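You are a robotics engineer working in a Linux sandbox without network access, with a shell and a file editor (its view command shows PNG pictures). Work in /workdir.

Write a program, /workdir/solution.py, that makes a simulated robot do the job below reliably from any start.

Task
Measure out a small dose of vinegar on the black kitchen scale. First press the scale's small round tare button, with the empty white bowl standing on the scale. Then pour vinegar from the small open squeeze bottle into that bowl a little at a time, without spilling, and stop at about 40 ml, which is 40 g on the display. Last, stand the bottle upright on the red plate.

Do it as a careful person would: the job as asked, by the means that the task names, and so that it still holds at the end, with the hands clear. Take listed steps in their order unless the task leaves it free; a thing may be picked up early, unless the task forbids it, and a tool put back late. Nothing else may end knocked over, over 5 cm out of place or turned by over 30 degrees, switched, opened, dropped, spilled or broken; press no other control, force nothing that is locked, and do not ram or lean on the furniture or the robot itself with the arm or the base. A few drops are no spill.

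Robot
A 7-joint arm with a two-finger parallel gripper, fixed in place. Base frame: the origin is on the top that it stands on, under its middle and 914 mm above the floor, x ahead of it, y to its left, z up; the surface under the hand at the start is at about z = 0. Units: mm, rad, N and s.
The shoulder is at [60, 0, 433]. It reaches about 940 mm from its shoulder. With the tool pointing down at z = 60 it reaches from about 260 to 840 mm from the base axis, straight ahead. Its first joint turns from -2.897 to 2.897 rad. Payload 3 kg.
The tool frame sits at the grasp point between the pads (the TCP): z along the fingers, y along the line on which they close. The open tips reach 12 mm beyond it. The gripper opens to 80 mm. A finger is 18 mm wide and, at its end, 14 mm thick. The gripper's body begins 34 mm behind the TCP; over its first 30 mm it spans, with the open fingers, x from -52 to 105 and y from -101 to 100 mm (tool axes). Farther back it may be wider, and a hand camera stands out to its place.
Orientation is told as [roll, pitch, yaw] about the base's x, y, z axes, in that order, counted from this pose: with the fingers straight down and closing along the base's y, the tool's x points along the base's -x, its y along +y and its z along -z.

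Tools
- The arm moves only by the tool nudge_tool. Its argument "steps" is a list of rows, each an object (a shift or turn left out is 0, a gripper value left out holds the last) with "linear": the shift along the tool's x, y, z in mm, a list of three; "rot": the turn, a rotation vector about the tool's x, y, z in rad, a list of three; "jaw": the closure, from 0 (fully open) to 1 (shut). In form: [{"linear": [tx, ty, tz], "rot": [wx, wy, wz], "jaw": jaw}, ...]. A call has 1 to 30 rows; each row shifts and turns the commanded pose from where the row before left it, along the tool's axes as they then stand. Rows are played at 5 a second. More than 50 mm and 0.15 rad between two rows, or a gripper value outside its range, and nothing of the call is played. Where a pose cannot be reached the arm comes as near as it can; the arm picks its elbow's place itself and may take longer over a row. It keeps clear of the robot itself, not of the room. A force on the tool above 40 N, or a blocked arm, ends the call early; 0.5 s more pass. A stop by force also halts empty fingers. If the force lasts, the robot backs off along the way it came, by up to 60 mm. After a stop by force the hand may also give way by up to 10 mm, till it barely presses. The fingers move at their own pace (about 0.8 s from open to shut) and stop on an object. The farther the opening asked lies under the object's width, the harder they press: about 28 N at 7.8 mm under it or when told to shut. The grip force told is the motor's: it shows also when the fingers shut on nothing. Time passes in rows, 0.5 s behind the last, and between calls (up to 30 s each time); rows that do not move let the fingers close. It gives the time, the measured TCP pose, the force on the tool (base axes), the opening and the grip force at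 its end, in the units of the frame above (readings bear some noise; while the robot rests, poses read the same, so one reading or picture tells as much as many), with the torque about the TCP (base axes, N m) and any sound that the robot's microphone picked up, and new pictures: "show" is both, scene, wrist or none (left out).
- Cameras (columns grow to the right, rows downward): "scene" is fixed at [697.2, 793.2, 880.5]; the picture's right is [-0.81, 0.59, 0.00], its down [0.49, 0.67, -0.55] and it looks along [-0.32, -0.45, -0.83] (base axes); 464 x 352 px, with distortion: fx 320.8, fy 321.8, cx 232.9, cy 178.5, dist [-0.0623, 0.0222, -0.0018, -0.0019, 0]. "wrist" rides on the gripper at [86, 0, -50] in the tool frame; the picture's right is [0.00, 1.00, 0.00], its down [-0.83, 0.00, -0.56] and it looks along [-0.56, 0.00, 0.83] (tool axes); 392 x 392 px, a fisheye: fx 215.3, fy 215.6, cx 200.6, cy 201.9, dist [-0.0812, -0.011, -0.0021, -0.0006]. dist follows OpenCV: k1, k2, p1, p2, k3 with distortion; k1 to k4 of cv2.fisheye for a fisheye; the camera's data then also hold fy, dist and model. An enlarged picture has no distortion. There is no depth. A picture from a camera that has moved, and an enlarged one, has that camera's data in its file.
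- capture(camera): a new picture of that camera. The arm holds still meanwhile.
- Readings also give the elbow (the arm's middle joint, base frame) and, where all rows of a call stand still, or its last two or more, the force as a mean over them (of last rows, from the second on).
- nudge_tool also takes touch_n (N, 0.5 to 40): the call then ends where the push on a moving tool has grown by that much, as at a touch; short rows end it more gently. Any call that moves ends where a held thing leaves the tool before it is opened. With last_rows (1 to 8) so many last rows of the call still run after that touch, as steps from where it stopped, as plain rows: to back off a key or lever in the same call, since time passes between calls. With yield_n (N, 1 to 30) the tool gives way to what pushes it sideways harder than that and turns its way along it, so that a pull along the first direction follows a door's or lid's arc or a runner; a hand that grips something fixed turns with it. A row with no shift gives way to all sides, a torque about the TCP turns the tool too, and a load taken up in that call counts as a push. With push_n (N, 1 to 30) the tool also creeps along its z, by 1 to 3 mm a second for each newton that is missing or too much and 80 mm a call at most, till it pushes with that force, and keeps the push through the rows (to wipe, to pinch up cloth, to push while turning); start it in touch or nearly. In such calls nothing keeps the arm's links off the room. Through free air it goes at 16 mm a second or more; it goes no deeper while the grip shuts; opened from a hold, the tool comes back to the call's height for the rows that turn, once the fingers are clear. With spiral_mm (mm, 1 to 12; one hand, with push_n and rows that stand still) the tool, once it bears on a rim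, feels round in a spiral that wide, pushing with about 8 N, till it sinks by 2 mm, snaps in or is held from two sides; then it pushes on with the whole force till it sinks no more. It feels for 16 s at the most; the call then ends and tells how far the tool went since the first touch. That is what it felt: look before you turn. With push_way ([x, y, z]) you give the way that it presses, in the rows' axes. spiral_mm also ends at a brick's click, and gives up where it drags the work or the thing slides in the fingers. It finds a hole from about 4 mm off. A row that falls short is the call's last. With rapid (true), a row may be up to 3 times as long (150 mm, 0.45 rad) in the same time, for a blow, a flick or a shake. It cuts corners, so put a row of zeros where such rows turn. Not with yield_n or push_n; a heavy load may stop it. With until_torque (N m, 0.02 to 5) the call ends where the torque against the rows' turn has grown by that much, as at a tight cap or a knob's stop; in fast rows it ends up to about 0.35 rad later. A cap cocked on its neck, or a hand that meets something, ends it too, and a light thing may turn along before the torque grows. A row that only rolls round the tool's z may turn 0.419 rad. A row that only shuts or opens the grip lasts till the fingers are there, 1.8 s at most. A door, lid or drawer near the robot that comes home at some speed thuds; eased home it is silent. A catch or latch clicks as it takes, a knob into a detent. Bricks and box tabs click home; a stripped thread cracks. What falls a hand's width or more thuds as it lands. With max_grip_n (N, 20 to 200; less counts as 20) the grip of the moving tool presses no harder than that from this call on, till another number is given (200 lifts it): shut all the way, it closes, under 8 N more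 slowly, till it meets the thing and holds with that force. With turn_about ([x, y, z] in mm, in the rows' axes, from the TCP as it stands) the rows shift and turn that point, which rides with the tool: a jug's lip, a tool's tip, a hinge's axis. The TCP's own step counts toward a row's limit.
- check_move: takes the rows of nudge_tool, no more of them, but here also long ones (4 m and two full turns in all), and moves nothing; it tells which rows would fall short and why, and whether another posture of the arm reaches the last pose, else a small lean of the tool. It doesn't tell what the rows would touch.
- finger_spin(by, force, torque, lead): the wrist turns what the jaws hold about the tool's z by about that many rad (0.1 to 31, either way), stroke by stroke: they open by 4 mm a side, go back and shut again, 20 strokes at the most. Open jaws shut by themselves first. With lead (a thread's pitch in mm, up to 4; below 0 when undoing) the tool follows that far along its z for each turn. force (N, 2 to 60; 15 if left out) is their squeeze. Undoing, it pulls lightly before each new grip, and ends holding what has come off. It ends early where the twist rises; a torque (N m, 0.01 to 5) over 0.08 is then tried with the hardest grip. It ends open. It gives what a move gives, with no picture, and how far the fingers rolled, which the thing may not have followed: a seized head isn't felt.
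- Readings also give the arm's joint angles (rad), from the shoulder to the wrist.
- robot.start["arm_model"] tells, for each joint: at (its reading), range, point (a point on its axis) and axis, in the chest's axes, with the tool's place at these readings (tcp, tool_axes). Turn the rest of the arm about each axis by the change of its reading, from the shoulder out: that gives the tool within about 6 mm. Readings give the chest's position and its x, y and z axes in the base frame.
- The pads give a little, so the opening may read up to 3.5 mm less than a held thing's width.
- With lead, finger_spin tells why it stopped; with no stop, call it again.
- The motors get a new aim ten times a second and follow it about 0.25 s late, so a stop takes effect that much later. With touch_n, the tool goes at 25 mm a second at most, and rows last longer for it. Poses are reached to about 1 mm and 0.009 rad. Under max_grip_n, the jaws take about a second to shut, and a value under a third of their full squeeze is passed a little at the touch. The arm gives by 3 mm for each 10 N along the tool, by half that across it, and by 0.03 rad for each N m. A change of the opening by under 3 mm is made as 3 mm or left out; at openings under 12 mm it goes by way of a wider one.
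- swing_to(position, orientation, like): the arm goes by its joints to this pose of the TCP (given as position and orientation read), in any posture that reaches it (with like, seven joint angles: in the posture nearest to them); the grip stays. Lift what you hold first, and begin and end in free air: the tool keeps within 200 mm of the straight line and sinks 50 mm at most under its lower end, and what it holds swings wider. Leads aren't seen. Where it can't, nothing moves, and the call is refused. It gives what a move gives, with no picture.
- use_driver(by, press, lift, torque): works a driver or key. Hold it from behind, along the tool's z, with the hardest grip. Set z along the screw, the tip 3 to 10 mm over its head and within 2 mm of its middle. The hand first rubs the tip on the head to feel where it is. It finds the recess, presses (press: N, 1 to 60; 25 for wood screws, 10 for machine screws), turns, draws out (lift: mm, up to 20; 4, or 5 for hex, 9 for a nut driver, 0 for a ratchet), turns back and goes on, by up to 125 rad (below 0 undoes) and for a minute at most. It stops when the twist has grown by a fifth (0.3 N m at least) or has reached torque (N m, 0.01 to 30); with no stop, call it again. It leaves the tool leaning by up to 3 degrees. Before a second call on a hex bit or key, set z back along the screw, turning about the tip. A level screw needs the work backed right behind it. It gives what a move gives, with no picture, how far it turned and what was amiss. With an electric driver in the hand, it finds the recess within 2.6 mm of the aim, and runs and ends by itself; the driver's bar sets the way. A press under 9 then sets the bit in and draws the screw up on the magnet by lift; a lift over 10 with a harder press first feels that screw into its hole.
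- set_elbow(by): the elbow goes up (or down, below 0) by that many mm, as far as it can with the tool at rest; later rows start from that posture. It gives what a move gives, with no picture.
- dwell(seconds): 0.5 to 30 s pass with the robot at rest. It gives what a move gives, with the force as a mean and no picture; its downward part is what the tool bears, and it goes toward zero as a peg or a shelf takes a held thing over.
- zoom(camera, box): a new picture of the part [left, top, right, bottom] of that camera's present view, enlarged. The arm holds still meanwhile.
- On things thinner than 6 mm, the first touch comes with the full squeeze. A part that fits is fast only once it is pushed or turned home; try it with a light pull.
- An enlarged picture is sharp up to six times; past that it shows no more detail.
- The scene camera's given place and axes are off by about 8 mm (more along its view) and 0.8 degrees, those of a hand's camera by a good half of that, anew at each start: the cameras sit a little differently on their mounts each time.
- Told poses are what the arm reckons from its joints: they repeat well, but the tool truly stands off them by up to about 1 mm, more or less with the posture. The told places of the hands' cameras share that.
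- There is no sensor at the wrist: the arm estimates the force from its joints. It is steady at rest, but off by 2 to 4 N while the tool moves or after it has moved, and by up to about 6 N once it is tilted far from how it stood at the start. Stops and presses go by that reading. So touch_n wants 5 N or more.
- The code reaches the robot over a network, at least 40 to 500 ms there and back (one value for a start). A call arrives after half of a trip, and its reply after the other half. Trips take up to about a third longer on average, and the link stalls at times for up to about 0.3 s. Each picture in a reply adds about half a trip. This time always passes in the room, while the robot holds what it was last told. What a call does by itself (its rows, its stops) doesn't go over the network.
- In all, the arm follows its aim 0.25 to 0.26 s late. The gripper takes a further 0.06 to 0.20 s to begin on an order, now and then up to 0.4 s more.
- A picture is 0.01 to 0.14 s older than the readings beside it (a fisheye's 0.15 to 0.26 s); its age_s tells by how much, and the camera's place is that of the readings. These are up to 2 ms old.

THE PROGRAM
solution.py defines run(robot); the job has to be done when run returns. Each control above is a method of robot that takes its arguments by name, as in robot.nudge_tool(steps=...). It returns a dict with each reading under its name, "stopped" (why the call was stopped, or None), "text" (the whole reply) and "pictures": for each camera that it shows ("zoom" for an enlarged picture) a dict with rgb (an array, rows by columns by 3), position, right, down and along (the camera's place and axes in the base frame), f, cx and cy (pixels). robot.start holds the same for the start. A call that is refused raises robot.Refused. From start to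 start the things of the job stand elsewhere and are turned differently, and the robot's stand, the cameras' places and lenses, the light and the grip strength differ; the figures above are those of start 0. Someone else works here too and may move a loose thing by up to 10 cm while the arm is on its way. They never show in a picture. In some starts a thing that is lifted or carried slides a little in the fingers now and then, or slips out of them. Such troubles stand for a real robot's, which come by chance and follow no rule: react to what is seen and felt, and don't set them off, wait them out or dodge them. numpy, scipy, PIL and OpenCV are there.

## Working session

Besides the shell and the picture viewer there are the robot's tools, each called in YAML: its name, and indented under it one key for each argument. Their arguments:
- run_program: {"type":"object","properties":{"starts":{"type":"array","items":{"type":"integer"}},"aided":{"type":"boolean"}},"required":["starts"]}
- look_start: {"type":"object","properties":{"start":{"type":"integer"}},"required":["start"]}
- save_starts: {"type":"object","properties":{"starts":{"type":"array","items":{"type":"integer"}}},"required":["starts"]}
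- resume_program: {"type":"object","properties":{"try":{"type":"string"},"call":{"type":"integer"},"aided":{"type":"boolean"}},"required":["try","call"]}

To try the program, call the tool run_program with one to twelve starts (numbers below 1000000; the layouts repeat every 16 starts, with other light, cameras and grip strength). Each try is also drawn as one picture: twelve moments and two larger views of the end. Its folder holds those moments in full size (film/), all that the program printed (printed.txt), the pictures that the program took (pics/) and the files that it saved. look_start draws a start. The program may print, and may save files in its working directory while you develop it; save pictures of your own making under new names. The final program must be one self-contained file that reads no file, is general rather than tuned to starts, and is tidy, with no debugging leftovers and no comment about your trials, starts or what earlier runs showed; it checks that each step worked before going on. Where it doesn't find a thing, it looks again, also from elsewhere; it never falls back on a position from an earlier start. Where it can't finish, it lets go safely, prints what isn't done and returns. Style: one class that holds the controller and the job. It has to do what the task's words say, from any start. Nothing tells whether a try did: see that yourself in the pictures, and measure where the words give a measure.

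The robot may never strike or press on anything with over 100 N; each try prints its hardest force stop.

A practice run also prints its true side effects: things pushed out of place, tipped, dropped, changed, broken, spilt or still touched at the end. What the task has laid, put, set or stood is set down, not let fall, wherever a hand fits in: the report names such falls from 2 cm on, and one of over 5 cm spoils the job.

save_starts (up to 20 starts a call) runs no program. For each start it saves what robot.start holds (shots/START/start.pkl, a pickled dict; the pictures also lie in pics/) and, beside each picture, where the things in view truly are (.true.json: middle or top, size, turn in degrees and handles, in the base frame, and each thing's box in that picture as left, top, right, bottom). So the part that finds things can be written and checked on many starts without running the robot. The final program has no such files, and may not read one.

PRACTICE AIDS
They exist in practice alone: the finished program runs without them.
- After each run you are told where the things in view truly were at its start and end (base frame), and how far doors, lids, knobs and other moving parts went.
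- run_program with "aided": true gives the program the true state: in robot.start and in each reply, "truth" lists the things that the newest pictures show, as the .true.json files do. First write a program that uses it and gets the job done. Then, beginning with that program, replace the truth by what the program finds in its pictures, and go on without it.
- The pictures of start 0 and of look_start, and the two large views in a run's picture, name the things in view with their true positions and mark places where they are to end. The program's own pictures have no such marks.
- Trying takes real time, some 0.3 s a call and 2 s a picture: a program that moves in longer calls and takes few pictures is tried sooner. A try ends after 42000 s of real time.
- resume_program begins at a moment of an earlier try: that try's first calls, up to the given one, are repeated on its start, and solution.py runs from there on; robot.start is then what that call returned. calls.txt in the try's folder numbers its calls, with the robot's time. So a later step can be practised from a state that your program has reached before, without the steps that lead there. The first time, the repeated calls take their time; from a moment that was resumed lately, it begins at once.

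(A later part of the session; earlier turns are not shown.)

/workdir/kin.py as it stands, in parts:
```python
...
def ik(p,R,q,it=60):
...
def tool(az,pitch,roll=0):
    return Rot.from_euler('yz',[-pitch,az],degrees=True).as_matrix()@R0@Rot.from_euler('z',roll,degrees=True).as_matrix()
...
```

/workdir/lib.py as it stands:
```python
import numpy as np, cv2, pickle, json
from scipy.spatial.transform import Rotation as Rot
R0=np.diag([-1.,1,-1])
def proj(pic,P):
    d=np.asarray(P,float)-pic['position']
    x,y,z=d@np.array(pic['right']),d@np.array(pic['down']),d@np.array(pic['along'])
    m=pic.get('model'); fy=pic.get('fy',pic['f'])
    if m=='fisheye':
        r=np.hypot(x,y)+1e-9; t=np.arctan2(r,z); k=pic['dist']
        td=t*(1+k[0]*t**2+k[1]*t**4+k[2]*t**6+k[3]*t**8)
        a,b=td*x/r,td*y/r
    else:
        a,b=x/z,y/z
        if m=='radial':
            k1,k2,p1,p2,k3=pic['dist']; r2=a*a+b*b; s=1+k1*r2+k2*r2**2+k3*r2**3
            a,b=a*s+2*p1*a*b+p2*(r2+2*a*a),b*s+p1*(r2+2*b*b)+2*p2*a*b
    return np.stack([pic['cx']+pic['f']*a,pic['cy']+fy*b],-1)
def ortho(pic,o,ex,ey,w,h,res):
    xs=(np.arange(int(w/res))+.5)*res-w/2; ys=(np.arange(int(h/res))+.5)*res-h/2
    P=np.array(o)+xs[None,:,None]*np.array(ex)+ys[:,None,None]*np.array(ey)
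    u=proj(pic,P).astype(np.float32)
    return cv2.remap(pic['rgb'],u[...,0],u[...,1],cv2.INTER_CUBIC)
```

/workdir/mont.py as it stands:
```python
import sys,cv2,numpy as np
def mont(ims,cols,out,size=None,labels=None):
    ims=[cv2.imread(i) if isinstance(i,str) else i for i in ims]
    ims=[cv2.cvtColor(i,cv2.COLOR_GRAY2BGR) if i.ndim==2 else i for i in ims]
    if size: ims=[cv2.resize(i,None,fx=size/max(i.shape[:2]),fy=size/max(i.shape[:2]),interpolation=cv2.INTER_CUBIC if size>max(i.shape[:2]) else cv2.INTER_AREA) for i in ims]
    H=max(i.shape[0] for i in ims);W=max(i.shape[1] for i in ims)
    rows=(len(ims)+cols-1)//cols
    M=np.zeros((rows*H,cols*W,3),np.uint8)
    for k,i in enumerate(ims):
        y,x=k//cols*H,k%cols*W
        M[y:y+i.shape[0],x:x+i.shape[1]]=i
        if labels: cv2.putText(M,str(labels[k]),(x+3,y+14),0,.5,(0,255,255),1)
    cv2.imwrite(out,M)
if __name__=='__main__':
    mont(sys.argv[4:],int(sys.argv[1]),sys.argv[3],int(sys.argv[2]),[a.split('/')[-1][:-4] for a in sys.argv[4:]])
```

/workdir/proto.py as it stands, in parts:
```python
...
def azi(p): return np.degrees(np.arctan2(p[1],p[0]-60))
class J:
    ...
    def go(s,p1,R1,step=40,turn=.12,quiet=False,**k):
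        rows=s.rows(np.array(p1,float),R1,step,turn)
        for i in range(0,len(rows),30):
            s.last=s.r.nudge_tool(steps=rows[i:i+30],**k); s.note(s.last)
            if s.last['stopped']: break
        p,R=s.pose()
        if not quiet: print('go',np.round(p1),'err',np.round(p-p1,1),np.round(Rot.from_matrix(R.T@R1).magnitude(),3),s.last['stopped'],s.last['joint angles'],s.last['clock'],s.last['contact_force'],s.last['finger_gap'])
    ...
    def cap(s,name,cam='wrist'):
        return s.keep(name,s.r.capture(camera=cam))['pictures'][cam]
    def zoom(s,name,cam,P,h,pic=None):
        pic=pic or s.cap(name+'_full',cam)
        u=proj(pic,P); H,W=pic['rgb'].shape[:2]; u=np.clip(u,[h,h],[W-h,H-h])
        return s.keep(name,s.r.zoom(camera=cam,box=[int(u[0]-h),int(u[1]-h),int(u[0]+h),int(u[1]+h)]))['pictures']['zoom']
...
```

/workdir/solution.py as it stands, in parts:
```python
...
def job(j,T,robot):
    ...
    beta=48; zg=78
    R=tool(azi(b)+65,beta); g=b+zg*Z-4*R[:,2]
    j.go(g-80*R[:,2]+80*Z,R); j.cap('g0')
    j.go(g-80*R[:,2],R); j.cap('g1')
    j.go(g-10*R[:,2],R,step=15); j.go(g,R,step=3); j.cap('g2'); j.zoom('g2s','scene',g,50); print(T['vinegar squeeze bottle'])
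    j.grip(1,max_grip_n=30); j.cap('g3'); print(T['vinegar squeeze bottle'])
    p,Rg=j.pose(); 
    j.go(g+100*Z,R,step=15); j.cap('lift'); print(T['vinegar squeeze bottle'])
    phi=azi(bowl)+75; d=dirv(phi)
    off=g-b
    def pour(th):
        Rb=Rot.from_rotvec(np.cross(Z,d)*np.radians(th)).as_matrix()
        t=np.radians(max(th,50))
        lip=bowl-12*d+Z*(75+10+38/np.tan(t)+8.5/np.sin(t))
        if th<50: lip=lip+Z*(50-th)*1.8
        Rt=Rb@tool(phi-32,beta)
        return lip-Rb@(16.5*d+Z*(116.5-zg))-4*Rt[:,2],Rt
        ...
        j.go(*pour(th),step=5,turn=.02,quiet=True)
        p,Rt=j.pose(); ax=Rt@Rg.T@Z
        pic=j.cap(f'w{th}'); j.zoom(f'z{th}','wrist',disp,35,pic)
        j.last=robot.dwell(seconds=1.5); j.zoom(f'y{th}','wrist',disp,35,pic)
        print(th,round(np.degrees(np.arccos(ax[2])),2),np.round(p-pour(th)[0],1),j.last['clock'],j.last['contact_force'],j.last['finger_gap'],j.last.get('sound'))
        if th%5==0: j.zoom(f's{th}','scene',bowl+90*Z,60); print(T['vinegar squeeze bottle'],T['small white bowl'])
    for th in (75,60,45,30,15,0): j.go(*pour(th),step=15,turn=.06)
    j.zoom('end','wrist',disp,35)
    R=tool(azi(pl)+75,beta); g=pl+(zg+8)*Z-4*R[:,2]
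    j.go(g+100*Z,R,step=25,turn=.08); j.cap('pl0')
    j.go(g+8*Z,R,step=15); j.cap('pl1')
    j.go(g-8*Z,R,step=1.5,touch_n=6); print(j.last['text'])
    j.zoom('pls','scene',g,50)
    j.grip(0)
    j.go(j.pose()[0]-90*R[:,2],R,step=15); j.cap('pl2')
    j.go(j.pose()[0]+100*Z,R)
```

run_program:
  starts: [15]
  aided: true

```text
start 15: the program ran to its end; ended at 147 s after 198 calls; force stops 0; side effects: none; picture: runs/003_start15/film.png
truly, at the start (base frame, mm): kitchen scale tare button middle [631.0, 628.0, 19.0], slid to -0.0 (shut 0.0, open 2.0); vinegar squeeze bottle middle [371.0, 419.0, 58.0], turned 27.0 degrees; small white bowl middle [517.0, 655.0, 46.0], turned 45.0 degrees; red side plate middle [252.0, 281.0, 14.0], turned 163.0 degrees; kitchen tongs middle [-140.0, 524.0, 98.0], turned 45.0 degrees; kitchen tongs arm middle [-162.0, 537.0, 98.0], turned to -0.0 degrees (shut 0.0, open 7.0); dial middle [325.0, 721.0, 48.0], turned to 0.0 degrees (shut 0.0, open 355.0); lid middle [223.0, 873.0, 264.0], turned 45.0 degrees
truly, at the end (base frame, mm): kitchen scale tare button middle [631.0, 628.0, 19.0], slid to -0.0 (shut 0.0, open 2.0); vinegar squeeze bottle middle [254.0, 278.0, 63.0], turned 40.0 degrees; small white bowl middle [512.0, 659.0, 46.0], turned 42.0 degrees; red side plate middle [252.0, 281.0, 14.0], turned 163.0 degrees
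truly, parts that move: kitchen scale tare button slides from 0 (shut) to 2 (open) mm: -0 at the start, -0 to 1.3 on the way, -0 at the end; kitchen tongs arm turns from 0 (shut) to 7 (open) degrees: -0 at the start, -0 to -0 on the way, -0 at the end; dial turns from 0 (shut) to 355 (open) degrees: 0 at the start, 0 to 0 on the way, 0 at the end; pan unit top drawer slides from 0 (shut) to 460 (open) mm: 0 at the start, 0 to 0 on the way, 0 at the end
4  0.3 -0.1] 0.005 None [0.794, 1.103, 0.187, 1.258, -0.946, 0.614, -0.339] 126.5 [0.9, 0.4, 0.3] 49.7
go [549. 615. 125.] err [ 0.5 -0.1 -0. ] 0.005 None [0.639, 1.087, 0.325, 1.339, -0.84, 0.454, -0.431] 128.1 [-0.4, -0.3, -2.2] 49.7
go [546. 619. 142.] err [-0.5  0.3  0.1] 0.006 None [0.449, 1.117, 0.532, 1.408, -0.712, 0.339, -0.585] 129.7 [0.5, -0.3, -2.8] 49.7
go [541. 624. 161.] err [ 0.2 -0.5 -0.2] 0.003 None [0.258, 1.213, 0.773, 1.449, -0.602, 0.302, -0.764] 131.2 [-0.1, -0.6, -0.5] 49.7
go [536. 630. 182.] err [0.3 0.2 0.1] 0.007 None [0.108, 1.361, 0.998, 1.471, -0.517, 0.305, -0.92] 132.8 [-0.8, 0.0, -2.2] 49.7
go [254. 279. 189.] err [-1.  -0.2 -0.4] 0.003 None [-1.052, 1.112, 1.124, 2.827, -0.799, 0.447, -1.377] 137.5 [-1.2, 0.4, -1.6] 49.7
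go [254. 279.  97.] err [ 0.6  0.3 -0.6] 0.003 None [-0.803, 1.199, 0.81, 2.677, -0.915, 0.29, -1.442] 139.6 [-1.8, -1.3, 1.3] 49.7
go [254. 279.  81.] err [-0.6 -0.1  6.3] 0.005 stopped in row 9: the force on the tool changed by as much as was asked; the commanded pose now lies on the row's line, as far along as the tool got [-0.784, 1.213, 0.782, 2.663, -0.925, 0.274, -1.447] 142.1 [-0.7, 0.5, 1.5] 49.7
clock: 142.1
position: [253.3, 278.6, 87.0]
orientation: [-0.002, -0.841, 2.285]
contact_force: [-0.7, 0.5, 1.5]
moment: [-0.09, -0.05, 0.3]
finger_gap: 49.7
finger_force: 24.8
joint angles: [-0.784, 1.213, 0.782, 2.663, -0.925, 0.274, -1.447]
elbow: [325.0, -182.0, 489.0]
joints allow a turn about the tool's z of: [5.061, -2.443]
chest position: [-0.1, 0.1, 433.0]
chest axes: [[1.0, 0.0, 0.0], [0.0, 1.0, 0.0], [0.0, 0.0, 1.0]]
stopped in row 9: the force on the tool changed by as much as was asked; the commanded pose now lies on the row's line, as far along as the tool got
grip clock: 144.1; position: [253.3, 278.5, 86.9]; orientation: [-0.002, -0.841, 2.285]; contact_force: [-0.6, 0.3, 1.4]; mean force: [-0.72, 0.32, 1.34]; moment: [-0.13, -0.06, 0.3]; finger_gap: 79.7; finger_force: 0.1; joint angles: [-0.784, 1.213, 0.784, 2.663, -0.925, 0.276, -1.447]; elbow: [325.0, -182.0, 489.0]; joints allow a turn about the tool's z of: [5.061, -2.443]; chest position: [-0.1, 0.1, 433.0]; chest axes: [[1.0, 0.0, 0.0], [0.0, 1.0, 0.0], [0.0, 0.0, 1.0]]
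go [297. 228. 147.] err [ 0.4 -0.3  0.1] 0.01 None [-1.138, 1.14, 1.031, 2.73, -0.77, 0.562, -1.567] 145.8 [-1.7, 0.6, -1.6] 79.7
go [297. 228. 247.] err [-0.8 -0.9  0.3] 0.004 None [-1.395, 1.134, 1.407, 2.824, -0.604, 0.768, -1.506] 147.1 [-0.7, 0.0, -1.6] 79.7
```

```bash
cd /workdir && cut -c1-260 runs/003_start15/printed.txt | grep -v '^joints allow\|^chest\|^elbow' | head -100
```

```text
go [626. 553. 156.] err [-0.8 -0.3  0.6] 0.001 None [0.627, 0.991, 0.138, 1.508, -0.351, 0.082, 0.176] 3.2 [-0.1, 0.0, 0.4] 79.9
go [666. 597.  48.] err [ 0.   0.3 -0.8] 0.003 None [0.677, 1.569, 0.202, 0.7, -0.291, 0.312, 0.04] 4.9 [-0.5, -0.2, 0.6] 79.9
go [666. 597.  30.] err [0.6 0.7 4.7] 0.007 stopped in row 18: the force on the tool changed by as much as was asked; the commanded pose now lies on the row's line, as far along as the tool got [0.721, 1.691, 0.162, 0.499, -0.155, 0.382, -0.058] 9.4 [-1.7, -0.
clock: 9.4
position: [667.1, 597.8, 34.7]
orientation: [0.003, -0.577, 0.838]
contact_force: [-1.7, -0.3, 2.9]
moment: [-0.02, -0.13, 0.2]
finger_gap: 79.9
finger_force: 0.0
joint angles: [0.721, 1.691, 0.162, 0.499, -0.155, 0.382, -0.058]
heard: click
stopped in row 18: the force on the tool changed by as much as was asked; the commanded pose now lies on the row's line, as far along as the tool got
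{'name': 'kitchen scale tare button', 'centre': [631.0, 628.0, 18.0], 'handles': [[631.0, 628.0, 19.0]], 'moves': 'slides', 'axis': [0.0, 0.0, -1.0], 'now': 1.3, 'shut_open': [0.0, 2.0]}
go [666. 597.  48.] err [-0.2 -0.  -1.3] 0.005 None [0.707, 1.555, 0.14, 0.721, -0.183, 0.293, -0.002] 10.4 [0.7, 0.2, 0.5] 79.9
go [626. 553. 156.] err [0.5 0.2 0.2] 0.007 None [0.679, 0.988, 0.096, 1.51, -0.14, 0.077, 0.016] 12.0 [1.8, 0.5, -0.8] 79.9
go [401. 364. 214.] err [ 1.1 -0.9  1.2] 0.006 None [-0.794, 1.206, 1.213, 2.424, -0.667, 0.468, -1.216] 15.1 [0.2, 0.5, 0.3] 79.9
go [401. 364. 134.] err [-1.   0.9 -1.4] 0.005 None [-0.675, 1.295, 1.018, 2.347, -0.733, 0.358, -1.288] 16.6 [-0.9, 0.1, 0.3] 79.9
go [376. 410.  87.] err [ 0.4 -1.2  0.4] 0.005 None [-0.475, 1.351, 0.916, 2.257, -0.764, 0.232, -1.239] 18.2 [-0.5, -1.5, 0.4] 79.9
go [372. 416.  81.] err [0.1 0.2 0.4] 0.005 None [-0.445, 1.368, 0.901, 2.241, -0.771, 0.206, -1.239] 19.6 [-0.1, 0.0, -0.7] 79.9
{'name': 'vinegar squeeze bottle', 'centre': [371.0, 419.0, 58.0], 'size': [50.0, 50.0, 116.0], 'yaw': 27.0, 'tilt': 0, 'foot_top_z': [0.0, 117.0]}
grip clock: 22.3; position: [372.4, 416.6, 81.1]; orientation: [-0.004, -0.841, 2.068]; contact_force: [-0.3, 0.5, -0.6]; mean force: [-0.21, 0.21, -0.63]; moment: [0.04, 0.13, 0.21]; finger_gap: 49.7; finger_force: 25.1; joint angles: [-0.445, 1.368, 0.902, 2
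{'name': 'vinegar squeeze bottle', 'centre': [371.0, 419.0, 58.0], 'size': [50.0, 50.0, 116.0], 'yaw': 27.0, 'tilt': 0, 'foot_top_z': [0.0, 117.0]}
go [372. 416. 181.] err [-0.4  0.6 -0.1] 0.006 None [-0.567, 1.21, 1.096, 2.375, -0.705, 0.3, -1.143] 24.4 [-1.6, -1.1, -1.9] 49.7
{'name': 'vinegar squeeze bottle', 'centre': [371.0, 419.0, 158.0], 'size': [50.0, 50.0, 116.0], 'yaw': 27.0, 'tilt': 0, 'foot_top_z': [99.0, 216.0]}
go [536. 630. 182.] err [ 0.5 -0.1 -0.5] 0.004 None [0.098, 1.381, 1.016, 1.466, -0.555, 0.314, -0.895] 27.2 [-2.0, -0.7, -2.3] 49.7
go [541. 624. 161.] err [ 0.6 -0.1  0.3] 0.003 None [0.251, 1.22, 0.782, 1.447, -0.639, 0.302, -0.735] 28.9 [-0.4, -0.1, -0.6] 49.7
go [546. 619. 142.] err [-0.5 -0.2  0. ] 0.002 None [0.442, 1.121, 0.543, 1.407, -0.74, 0.347, -0.567] 30.5 [-0.2, 0.6, -0.7] 49.7
go [549. 615. 125.] err [-0.   0.4  0.7] 0.006 None [0.623, 1.091, 0.346, 1.339, -0.852, 0.457, -0.433] 32.1 [0.2, -0.3, -0.9] 49.7
50 50.18 [ 0.1 -0.3 -0.2] 35.9 [0.1, -0.5, -0.8] 49.7 None
{'name': 'vinegar squeeze bottle', 'centre': [561.0, 602.0, 103.0], 'size': [50.0, 50.0, 116.0], 'yaw': 17.0, 'tilt': 50, 'foot_top_z': [39.0, 166.0]} {'name': 'small white bowl', 'centre': [517.0, 654.0, 46.0], 'size': [102.0, 99.0, 57.0], 'yaw': 45.0, 'tilt'
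53 53.19 [-0.2 -0.1  0.2] 39.7 [0.6, -1.8, 0.0] 49.7 None
56 55.88 [ 0.6 -0.1 -0. ] 43.2 [-0.7, -0.3, -0.3] 49.7 None
59 59.4 [-0.5  0.2 -0.1] 46.8 [0.2, 0.6, 0.2] 49.7 None
62 61.76 [0.1 0.6 0.1] 50.3 [-0.1, 0.6, 0.1] 49.7 None
65 65.42 [0.1 0.2 0.3] 53.9 [-1.2, 0.0, -0.5] 49.7 None
{'name': 'vinegar squeeze bottle', 'centre': [564.0, 599.0, 102.0], 'size': [50.0, 50.0, 116.0], 'yaw': 25.0, 'tilt': 66, 'foot_top_z': [47.0, 158.0]} {'name': 'small white bowl', 'centre': [517.0, 654.0, 46.0], 'size': [102.0, 99.0, 57.0], 'yaw': 45.0, 'tilt'
68 67.93 [ 0.2  0.2 -0.8] 57.6 [-0.8, 0.2, -0.7] 49.7 None
69 69.31 [-0.5  0.1  0.2] 61.0 [0.3, -0.9, -1.3] 49.7 None
70 70.0 [-0.2 -0.1 -0.1] 64.1 [0.8, -0.7, -0.7] 49.7 None
{'name': 'vinegar squeeze bottle', 'centre': [564.0, 598.0, 103.0], 'size': [50.0, 50.0, 116.0], 'yaw': 27.0, 'tilt': 70, 'foot_top_z': [51.0, 156.0]} {'name': 'small white bowl', 'centre': [517.0, 654.0, 46.0], 'size': [102.0, 99.0, 57.0], 'yaw': 45.0, 'tilt'
71 71.15 [ 0.3 -0.5 -0.4] 67.7 [0.5, 0.0, 0.5] 49.7 None
72 71.83 [ 0.3 -0.   0.5] 70.8 [0.8, -0.1, 0.0] 49.7 None
73 73.12 [-0.7 -0.  -0.1] 74.2 [0.5, 0.0, 0.0] 49.7 None
74 74.46 [ 0.5 -0.3 -0.3] 77.3 [0.2, 1.4, -0.4] 49.7 None
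75 74.83 [-0.4  0.  -0.2] 80.5 [0.4, 0.8, -0.3] 49.7 None
{'name': 'vinegar squeeze bottle', 'centre': [564.0, 598.0, 105.0], 'size': [50.0, 50.0, 116.0], 'yaw': 30.0, 'tilt': 75, 'foot_top_z': [56.0, 154.0]} {'name': 'small white bowl', 'centre': [517.0, 654.0, 46.0], 'size': [102.0, 99.0, 57.0], 'yaw': 45.0, 'tilt'
76 76.57 [-0.3  0.2 -0.6] 84.0 [0.8, 0.7, 1.0] 49.7 None
77 76.57 [-0.4  0.2  0.4] 87.2 [0.7, 0.3, 0.9] 49.7 None
78 78.28 [ 0.8 -0.2 -0. ] 90.5 [0.4, 0.2, 0.9] 49.7 None
79 79.01 [-0.5 -0.1 -0.6] 93.7 [1.2, -0.3, 0.0] 49.7 None
80 80.34 [-0.6  0.1  0.2] 96.8 [0.2, -0.6, 0.1] 49.7 None
{'name': 'vinegar squeeze bottle', 'centre': [564.0, 599.0, 107.0], 'size': [50.0, 50.0, 116.0], 'yaw': 34.0, 'tilt': 80, 'foot_top_z': [63.0, 151.0]} {'name': 'small white bowl', 'centre': [517.0, 654.0, 46.0], 'size': [102.0, 99.0, 57.0], 'yaw': 45.0, 'tilt'
81 80.73 [-0.   0.2 -0.1] 100.2 [-0.1, -0.5, 0.0] 49.7 None
82 82.21 [ 0.6 -0.3  0.1] 103.5 [-0.1, 0.3, 0.0] 49.7 None
83 83.21 [-0.1  0.1 -0.1] 106.8 [0.3, -0.2, 0.0] 49.7 None
84 83.78 [-0.1 -0.   0.6] 110.0 [1.4, -0.4, -0.5] 49.7 None
85 85.29 [-0.3 -0.3 -0.3] 113.6 [1.3, -0.5, -0.7] 49.7 None
{'name': 'vinegar squeeze bottle', 'centre': [563.0, 599.0, 108.0], 'size': [50.0, 50.0, 116.0], 'yaw': 37.0, 'tilt': 85, 'foot_top_z': [69.0, 148.0]} {'name': 'small white bowl', 'centre': [517.0, 654.0, 46.0], 'size': [102.0, 99.0, 57.0], 'yaw': 45.0, 'tilt'
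86 86.35 [ 0.2 -0.4 -0.2] 116.9 [0.5, 0.2, 0.1] 49.7 None
87 86.67 [ 0.6  0.5 -0.5] 120.1 [1.0, -0.3, 1.2] 49.7 None
88 88.39 [0.2 0.2 0.5] 123.5 [1.5, -0.5, -0.3] 49.7 None
go [549. 615. 113.] err [-0.8 -0.2  0.1] 0.004 None [0.934, 1.152, 0.086, 1.154, -1.026, 0.827, -0.307] 124.9 [1.0, 0.6, -0.4] 49.7
go [550. 614. 115.] err [ 0.4  0.3 -0.1] 0.005 None [0.794, 1.103, 0.187, 1.258, -0.946, 0.614, -0.339] 126.5 [0.9, 0.4, 0.3] 49.7
go [549. 615. 125.] err [ 0.5 -0.1 -0. ] 0.005 None [0.639, 1.087, 0.325, 1.339, -0.84, 0.454, -0.431] 128.1 [-0.4, -0.3, -2.2] 49.7
go [546. 619. 142.] err [-0.5  0.3  0.1] 0.006 None [0.449, 1.117, 0.532, 1.408, -0.712, 0.339, -0.585] 129.7 [0.5, -0.3, -2.8] 49.7
go [541. 624. 161.] err [ 0.2 -0.5 -0.2] 0.003 None [0.258, 1.213, 0.773, 1.449, -0.602, 0.302, -0.764] 131.2 [-0.1, -0.6, -0.5] 49.7
go [536. 630. 182.] err [0.3 0.2 0.1] 0.007 None [0.108, 1.361, 0.998, 1.471, -0.517, 0.305, -0.92] 132.8 [-0.8, 0.0, -2.2] 49.7
go [254. 279. 189.] err [-1.  -0.2 -0.4] 0.003 None [-1.052, 1.112, 1.124, 2.827, -0.799, 0.447, -1.377] 137.5 [-1.2, 0.4, -1.6] 49.7
go [254. 279.  97.] err [ 0.6  0.3 -0.6] 0.003 None [-0.803, 1.199, 0.81, 2.677, -0.915, 0.29, -1.442] 139.6 [-1.8, -1.3, 1.3] 49.7
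go [254. 279.  81.] err [-0.6 -0.1  6.3] 0.005 stopped in row 9: the force on the tool changed by as much as was asked; the commanded pose now lies on the row's line, as far along as the tool got [-0.784, 1.213, 0.782, 2.663, -0.925, 0.274, -1.447] 142.1 [-0.7
clock: 142.1
position: [253.3, 278.6, 87.0]
orientation: [-0.002, -0.841, 2.285]
contact_force: [-0.7, 0.5, 1.5]
moment: [-0.09, -0.05, 0.3]
finger_gap: 49.7
finger_force: 24.8
joint angles: [-0.784, 1.213, 0.782, 2.663, -0.925, 0.274, -1.447]
stopped in row 9: the force on the tool changed by as much as was asked; the commanded pose now lies on the row's line, as far along as the tool got
grip clock: 144.1; position: [253.3, 278.5, 86.9]; orientation: [-0.002, -0.841, 2.285]; contact_force: [-0.6, 0.3, 1.4]; mean force: [-0.72, 0.32, 1.34]; moment: [-0.13, -0.06, 0.3]; finger_gap: 79.7; finger_force: 0.1; joint angles: [-0.784, 1.213, 0.784, 2.
go [297. 228. 147.] err [ 0.4 -0.3  0.1] 0.01 None [-1.138, 1.14, 1.031, 2.73, -0.77, 0.562, -1.567] 145.8 [-1.7, 0.6, -1.6] 79.7
go [297. 228. 247.] err [-0.8 -0.9  0.3] 0.004 None [-1.395, 1.134, 1.407, 2.824, -0.604, 0.768, -1.506] 147.1 [-0.7, 0.0, -1.6] 79.7
```

```bash
cd /workdir && cat > show.py <<'EOF'
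import sys,pickle
from mont import mont
def show(run,names,cols,size,out='view/a.png'):
    L={n:r for n,r,*_ in pickle.load(open(f'{run}/log.pkl','rb'))}
    ims=[list(L[n]['pictures'].values())[0]['rgb'][:,:,::-1] for n in names]
    mont(ims,cols,out,size,names)
if __name__=='__main__': show(sys.argv[1],sys.argv[4:],int(sys.argv[2]),int(sys.argv[3]))
EOF
python3 show.py runs/003_start15 4 392 d0 pre press d1 g1 g2 g2s lift p0 w59 w75 w88 s70 s80 pl0 pl1
```

```text
(no output)
```

View /workdir/view/a.png

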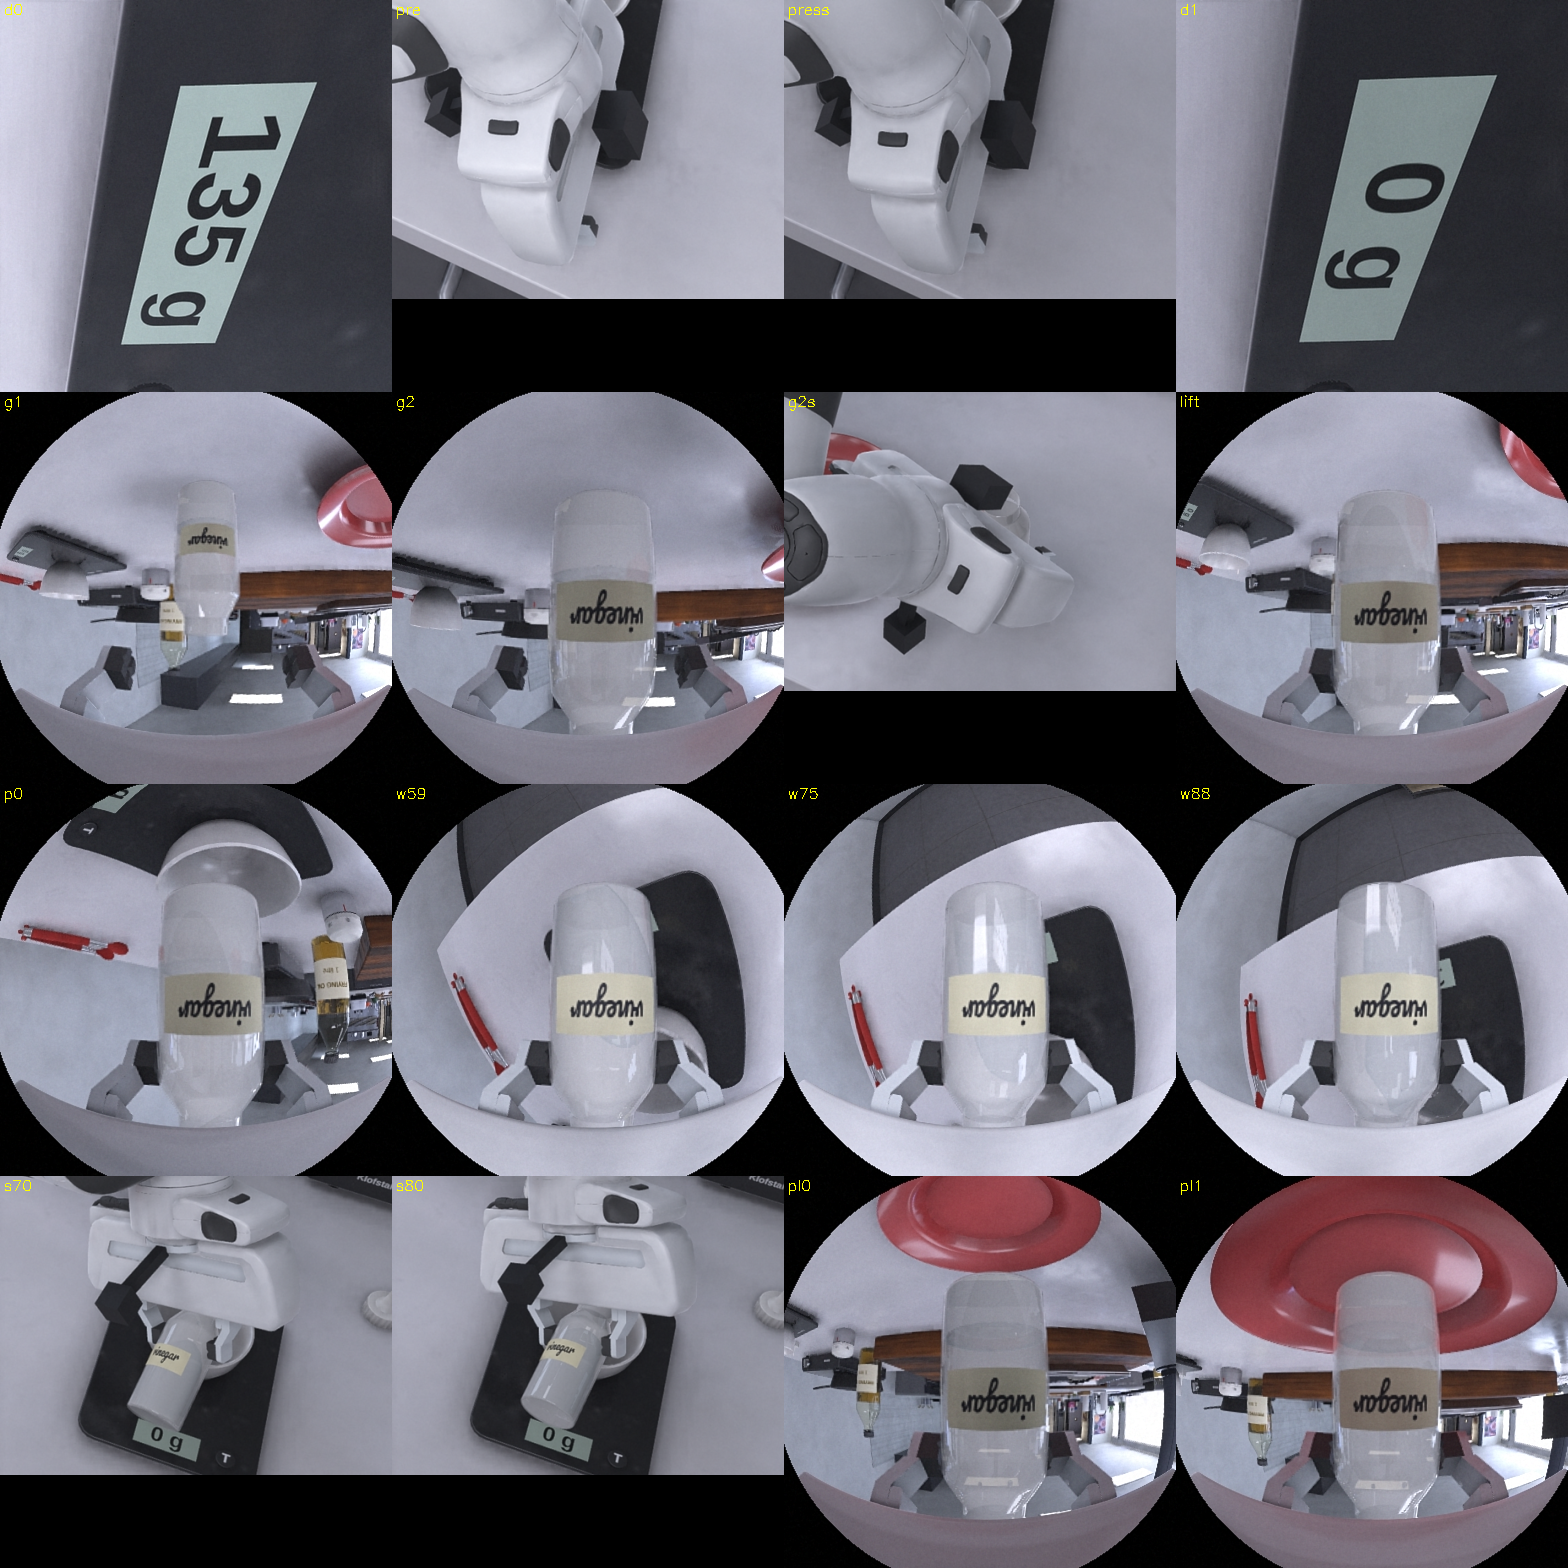

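```bash
cd /workdir && python3 show.py runs/003_start15 3 460 s85 y86 y87 y88 end pls; python3 - <<'EOF'
import pickle
L=pickle.load(open('/workdir/runs/003_start15/log.pkl','rb'))
last=None
for n,r,p in L:
    for t in r.get('truth',[]):
        if t['name']=='small white bowl' and (t['centre'],t['yaw'])!=last:
            last=(t['centre'],t['yaw']); print(n,t)
EOF
```

```text
d0_full {'name': 'small white bowl', 'centre': [517.0, 655.0, 46.0], 'size': [102.0, 99.0, 57.0], 'yaw': 45.0, 'tilt': 0, 'foot_top_z': [18.0, 75.0]}
w50 {'name': 'small white bowl', 'centre': [517.0, 654.0, 46.0], 'size': [102.0, 99.0, 57.0], 'yaw': 45.0, 'tilt': 0, 'foot_top_z': [18.0, 75.0]}
end_full {'name': 'small white bowl', 'centre': [512.0, 659.0, 46.0], 'size': [102.0, 99.0, 57.0], 'yaw': 42.0, 'tilt': 0, 'foot_top_z': [18.0, 75.0]}
```

View /workdir/view/a.png

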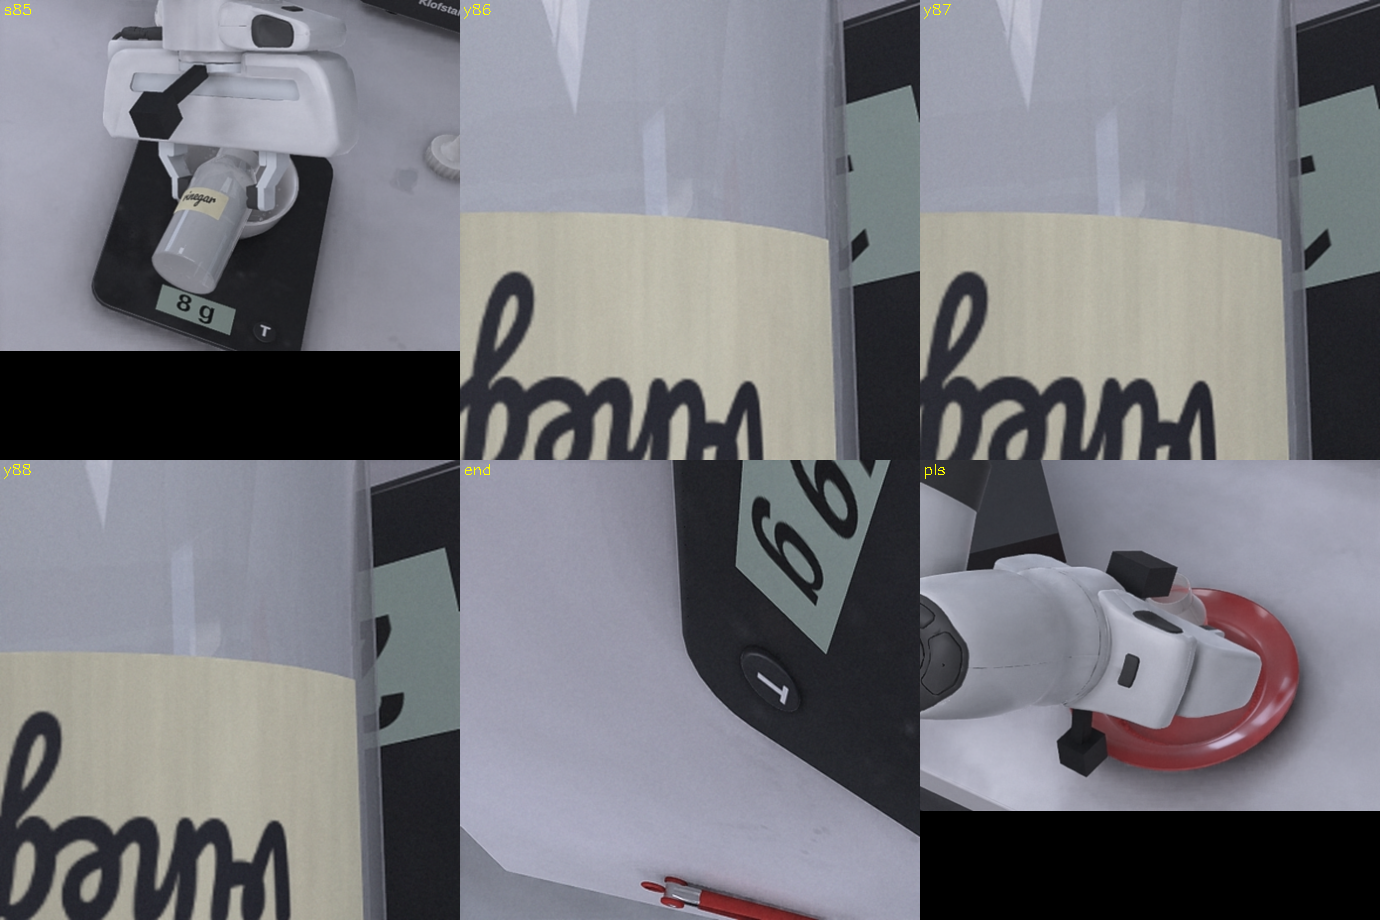

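```bash
cd /workdir && cat > t2.py <<'EOF'
from kin import *
import itertools
Z=np.array([0,0,1.])
def dirv(a): return np.array([np.cos(np.radians(a)),np.sin(np.radians(a)),0])
def box(x,y,z,s=5):
    return np.array(list(itertools.product(*[np.linspace(a,b,max(2,int((b-a)/s)+1)) for a,b in (x,y,z)])))
HAND=np.vstack([box((-20,20),(-102,102),(-60,-36)),box((-32,32),(-102,102),(-105,-58)),box((-52,-25),(-22,22),(-95,-40)),
   *[box((-10,10),sorted((s*25,s*40)),(-10,12),3) for s in (1,-1)],*[box((-10,10),sorted((s*25,s*52)),(-36,-10),3) for s in (1,-1)],box((-45,45),(-45,45),(-200,-105),10)])
hs=np.arange(0,117,3.); rs=np.interp(hs,[0,86,103,117],[25,25,16.5,16.5]); an=np.linspace(0,2*np.pi,36)
BOT=np.stack([rs[:,None]*np.cos(an),rs[:,None]*np.sin(an),hs[:,None]+0*an],-1).reshape(-1,3)
def clear(P):
    r=np.hypot(P[:,0],P[:,1]); return min(np.hypot(np.maximum(r-51,0),np.maximum(P[:,2]-75,0)).min(),P[:,2].min()-18)
beta,zg=48,78
def pose(phi,psi,th,back=12,gap=12):
    d=dirv(phi);Rb=Rot.from_rotvec(np.cross(Z,d)*np.radians(th)).as_matrix();Rt=Rb@tool(phi-psi,beta)
    for h in range(90,260):
        lip=-back*d+h*Z; foot=lip-Rb@(16.5*d+116.5*Z); p=foot+Rb@Z*zg-4*Rt[:,2]
        if clear(BOT@Rb.T+foot)>gap and clear(HAND@Rt.T+p)>gap: break
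    return p,Rt,foot,Rb,h
D=np.array([[x,y-106,18] for x in np.linspace(-24,22,8) for y in (-11,0,11)])
if __name__=='__main__':
  for phi in (96,105,112,120,130):
    for psi in (15,25,35,45):
        out=[];q=[0,.9,.3,1.5,-.6,.3,-.7]
        for th in (0,25,45,70,85,95,105):
            p,Rt,foot,Rb,h=pose(phi,psi,th)
            Y=Rot.from_euler('z',-6,degrees=True).as_matrix()
            q,e=ik(Y@p+[859,0,0],Y@Rt,q)
            c=p+Rt@[86,0,-50]; v=D-c; v/=np.linalg.norm(v,axis=1)[:,None]
            O=np.vstack([BOT@Rb.T+foot,HAND@Rt.T+p,[[51*np.cos(a),51*np.sin(a),75] for a in an]])-c; O/=np.linalg.norm(O,axis=1)[:,None]
            occ=np.degrees(np.arccos((v@O.T).max())); off=np.degrees(np.arccos((v@(Rt@[-.56,0,.83])).min()))
            out.append((f'q4 {q[3]:4.2f}' if e<1 else '   -   ')+(f' h{h} o{occ:2.0f} f{off:2.0f}' if th>50 else ''))
        print(phi,psi,' | '.join(out))
EOF
python3 t2.py
```

```text
96 15 q4 0.89 | q4 1.07 | q4 1.10 | q4 1.06 h111 o 0 f22 | q4 0.97 h99 o 0 f19 | q4 0.86 h93 o 0 f18 | q4 0.72 h90 o 0 f20
96 25 q4 1.14 | q4 1.25 | q4 1.26 | q4 1.21 h111 o 0 f26 | q4 1.13 h101 o 0 f23 | q4 1.05 h94 o 0 f23 | q4 0.96 h90 o 0 f25
96 35 q4 1.30 | q4 1.38 | q4 1.36 | q4 1.32 h116 o 0 f30 | q4 1.24 h107 o 0 f28 | q4 1.17 h100 o 0 f29 | q4 1.09 h93 o 1 f30
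96 45 q4 1.42 | q4 1.47 | q4 1.43 | q4 1.39 h119 o 2 f34 | q4 1.32 h111 o 5 f34 | q4 1.24 h105 o 6 f34 | q4 1.19 h102 o 6 f36
105 15    -    | q4 0.87 | q4 1.01 | q4 1.08 h111 o 0 f26 | q4 1.04 h99 o 0 f23 | q4 0.99 h93 o 0 f23 | q4 0.93 h90 o 0 f24
105 25 q4 0.86 | q4 1.11 | q4 1.19 | q4 1.22 h111 o 0 f30 | q4 1.19 h101 o 0 f29 | q4 1.13 h94 o 0 f28 | q4 1.08 h90 o 0 f29
105 35 q4 1.12 | q4 1.27 | q4 1.30 | q4 1.33 h116 o 2 f35 | q4 1.30 h107 o 4 f34 | q4 1.23 h100 o 4 f34 | q4 1.17 h93 o 5 f35
105 45 q4 1.29 | q4 1.39 | q4 1.38 | q4 1.39 h119 o 6 f40 | q4 1.38 h111 o 9 f39 | q4 1.29 h105 o10 f40 | q4 1.24 h102 o 7 f41
112 15    -    | q4 0.50 | q4 0.92 | q4 1.08 h111 o 0 f29 | q4 1.09 h99 o 0 f27 | q4 1.06 h93 o 0 f27 | q4 1.03 h90 o 0 f28
112 25    -    | q4 0.98 | q4 1.12 | q4 1.22 h111 o 1 f34 | q4 1.21 h101 o 2 f32 | q4 1.16 h94 o 2 f32 | q4 1.13 h90 o 3 f33
112 35 q4 0.92 | q4 1.17 | q4 1.25 | q4 1.32 h116 o 6 f39 | q4 1.33 h107 o 7 f38 | q4 1.28 h100 o 8 f38 | q4 1.20 h93 o 7 f39
112 45 q4 1.15 | q4 1.31 | q4 1.33 | q4 1.36 h119 o10 f44 | q4 1.38 h111 o13 f43 | q4 1.37 h105 o13 f44 | q4 1.25 h102 o 9 f45
120 15    -    |    -    | q4 0.78 | q4 1.07 h111 o 1 f32 | q4 1.11 h99 o 1 f31 | q4 1.10 h93 o 1 f31 | q4 1.10 h90 o 1 f32
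120 25    -    | q4 0.75 | q4 1.04 | q4 1.21 h111 o 6 f37 | q4 1.23 h101 o 6 f37 | q4 1.19 h94 o 6 f37 | q4 1.17 h90 o 5 f37
120 35    -    | q4 1.04 | q4 1.18 | q4 1.30 h116 o10 f43 | q4 1.33 h107 o11 f42 | q4 1.33 h100 o11 f42 | q4 1.22 h93 o 7 f43
120 45 q4 0.94 | q4 1.20 | q4 1.26 | q4 1.31 h119 o15 f48 | q4 1.32 h111 o17 f48 | q4 1.34 h105 o14 f49 |    -    h102 o12 f49
130 15    -    |    -    |    -    |    -    h111 o 6 f36 |    -    h99 o 6 f36 |    -    h93 o 6 f36 |    -    h90 o 2 f37
130 25    -    |    -    | q4 0.90 | q4 1.18 h111 o11 f42 | q4 1.24 h101 o11 f41 | q4 1.24 h94 o 9 f42 | q4 1.16 h90 o 6 f43
130 35    -    | q4 0.78 | q4 1.08 | q4 1.25 h116 o16 f47 | q4 1.29 h107 o16 f47 | q4 1.29 h100 o12 f48 | q4 1.30 h93 o 9 f49
130 45    -    | q4 1.04 | q4 1.18 | q4 1.27 h119 o20 f53 | q4 1.24 h111 o19 f53 | q4 1.15 h105 o15 f54 | q4 0.95 h102 o11 f55
```

```bash
cd /workdir && python3 - <<'EOF'
s=open('solution.py').read()
a=s.index("    phi=azi(bowl)+75"); b=s.index("    R=tool(azi(pl)+75")
s=s[:a]+'''    import t2
    cache={}
    def pour(th):
        if th not in cache: cache[th]=t2.pose(yaw+115,37,th,gap=13 if th>60 else 22)[:2]
        p,Rt=cache[th]; return p+bowl,Rt
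    j.go(*pour(0),step=25,turn=.08); j.cap('p0')
    for th in (10,20,30,40,50,60,70,75): j.go(*pour(th),step=15,turn=.06)
    for th in (78,80,82,84,86,88,90,92,94,96,98,100):
        j.go(*pour(th),step=5,turn=.02,quiet=True)
        p,Rt=j.pose(); ax=Rt@Rg.T@Z; t0=j.last['clock']
        if th==78: pic=j.cap(f'w{th}')
        for k in range(4):
            j.zoom(f'z{th}_{k}_{j.last["clock"]-t0:.1f}','wrist',disp,35,pic)
            j.last=robot.dwell(seconds=[.5,.5,2,.5][k])
        print(th,round(np.degrees(np.arccos(ax[2])),2),np.round(p-pour(th)[0],1),j.last['clock'],j.last['contact_force'],j.last['finger_gap'],j.last['joint angles'],j.last.get('heard'))
        if th in (86,94,100): pic=j.cap(f'w{th}'); j.zoom(f's{th}','scene',bowl+90*Z,60)
    for th in (85,70,60,50,40,30,20,10,0): j.go(*pour(th),step=15,turn=.06)
'''+s[b:]
open('solution.py','w').write(s)
EOF
```

```text
(no output)
```

run_program:
  starts: [31]
  aided: true

```text
start 31: the program ran to its end; ended at 148 s after 175 calls; force stops 0; side effects: none; picture: runs/004_start31/film.png
truly, at the start (base frame, mm): kitchen scale tare button middle [631.0, 628.0, 19.0], slid to -0.0 (shut 0.0, open 2.0); vinegar squeeze bottle middle [371.0, 419.0, 58.0], turned 27.0 degrees; small white bowl middle [517.0, 655.0, 46.0], turned 45.0 degrees; red side plate middle [252.0, 281.0, 14.0], turned 163.0 degrees; kitchen tongs middle [-140.0, 524.0, 98.0], turned 45.0 degrees; kitchen tongs arm middle [-162.0, 537.0, 98.0], turned to -0.0 degrees (shut 0.0, open 7.0); chicken cutlet middle [-231.0, 604.0, 75.0]; upper sheet pan middle [-285.0, 507.0, 79.0], turned 45.0 degrees
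truly, at the end (base frame, mm): kitchen scale tare button middle [631.0, 628.0, 19.0], slid to -0.0 (shut 0.0, open 2.0); vinegar squeeze bottle middle [252.0, 282.0, 63.0], turned 39.0 degrees; small white bowl middle [517.0, 655.0, 46.0], turned 45.0 degrees; red side plate middle [252.0, 281.0, 14.0], turned 163.0 degrees
truly, parts that move: kitchen scale tare button slides from 0 (shut) to 2 (open) mm: -0 at the start, -0 to 1.1 on the way, -0 at the end; kitchen tongs arm turns from 0 (shut) to 7 (open) degrees: -0 at the start, -0 to -0 on the way, -0 at the end; dial turns from 0 (shut) to 355 (open) degrees: 0 at the start, 0 to 0 on the way, 0 at the end; pan unit top drawer slides from 0 (shut) to 460 (open) mm: 0 at the start, 0 to 0 on the way, 0 at the end; induction plate heat dial turns from 210 (shut) to 0 (open) degrees: 210 at the start, 210 to 210 on the way, 210 at the end
] err [0.2 0.5 0.1] 0.005 None [0.368, 1.276, 0.757, 1.21, -0.805, 0.532, -1.218] 129.3 [-0.4, -0.5, -2.1] 49.3
go [561. 641. 177.] err [-0.5  0.2  0.1] 0.002 None [0.298, 1.304, 0.887, 1.194, -0.679, 0.642, -1.316] 130.5 [-0.4, 0.3, -3.4] 49.3
go [557. 642. 183.] err [ 0.1 -0.2  0.2] 0.005 None [0.264, 1.375, 0.99, 1.129, -0.562, 0.754, -1.4] 131.6 [-1.2, -0.4, -1.7] 49.3
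go [552. 643. 182.] err [-0.2  0.2  0.1] 0.006 None [0.265, 1.447, 1.059, 1.037, -0.463, 0.867, -1.45] 132.8 [0.2, -1.1, -0.2] 49.3
go [546. 645. 178.] err [ 0.   0.3 -0.3] 0.003 None [0.29, 1.536, 1.126, 0.904, -0.358, 0.998, -1.499] 134.2 [-0.3, 1.0, -1.1] 49.3
go [254. 279. 189.] err [-0.4  0.1  2.1] 0.005 None [-1.021, 1.026, 1.155, 2.847, -0.628, 0.396, -1.484] 138.6 [0.1, 2.5, -2.0] 49.3
go [254. 279.  97.] err [0.1 0.3 0. ] 0.004 None [-0.74, 1.126, 0.806, 2.707, -0.733, 0.215, -1.567] 140.7 [0.1, 0.1, -0.7] 49.3
go [254. 279.  81.] err [0.4 1.  5.5] 0.004 stopped in row 9: the force on the tool changed by as much as was asked; the commanded pose now lies on the row's line, as far along as the tool got [-0.714, 1.145, 0.778, 2.686, -0.74, 0.202, -1.576] 143.0 [0.1, 1.1, -0.4] 49.3
clock: 143.0
position: [254.3, 279.7, 86.2]
orientation: [-0.005, -0.836, 2.283]
contact_force: [0.1, 1.1, -0.4]
moment: [0.05, -0.09, 0.3]
finger_gap: 49.3
finger_force: 19.2
joint angles: [-0.714, 1.145, 0.778, 2.686, -0.74, 0.202, -1.576]
elbow: [334.0, -160.0, 510.0]
joints allow a turn about the tool's z of: [5.061, -2.443]
chest position: [0.3, 0.1, 432.9]
chest axes: [[1.0, 0.0, 0.0], [0.0, 1.0, 0.0], [0.0, 0.0, 1.0]]
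stopped in row 9: the force on the tool changed by as much as was asked; the commanded pose now lies on the row's line, as far along as the tool got
grip clock: 144.9; position: [254.2, 279.7, 86.2]; orientation: [-0.005, -0.836, 2.283]; contact_force: [-0.5, 0.9, -0.8]; mean force: [-0.37, 0.86, -0.68]; moment: [0.03, -0.12, 0.29]; finger_gap: 80.1; finger_force: 0.0; joint angles: [-0.714, 1.145, 0.778, 2.686, -0.74, 0.202, -1.576]; elbow: [334.0, -160.0, 510.0]; joints allow a turn about the tool's z of: [5.061, -2.443]; chest position: [0.3, 0.1, 432.9]; chest axes: [[1.0, 0.0, 0.0], [0.0, 1.0, 0.0], [0.0, 0.0, 1.0]]
go [298. 229. 146.] err [ 0.1  0.  -0.3] 0.007 None [-1.084, 1.068, 1.031, 2.737, -0.635, 0.513, -1.662] 146.7 [0.4, -0.5, -2.7] 80.1
go [298. 229. 246.] err [-0.5 -1.1  0. ] 0.005 None [-1.372, 1.056, 1.424, 2.826, -0.496, 0.73, -1.583] 147.9 [-1.9, 1.2, -2.6] 80.1
```

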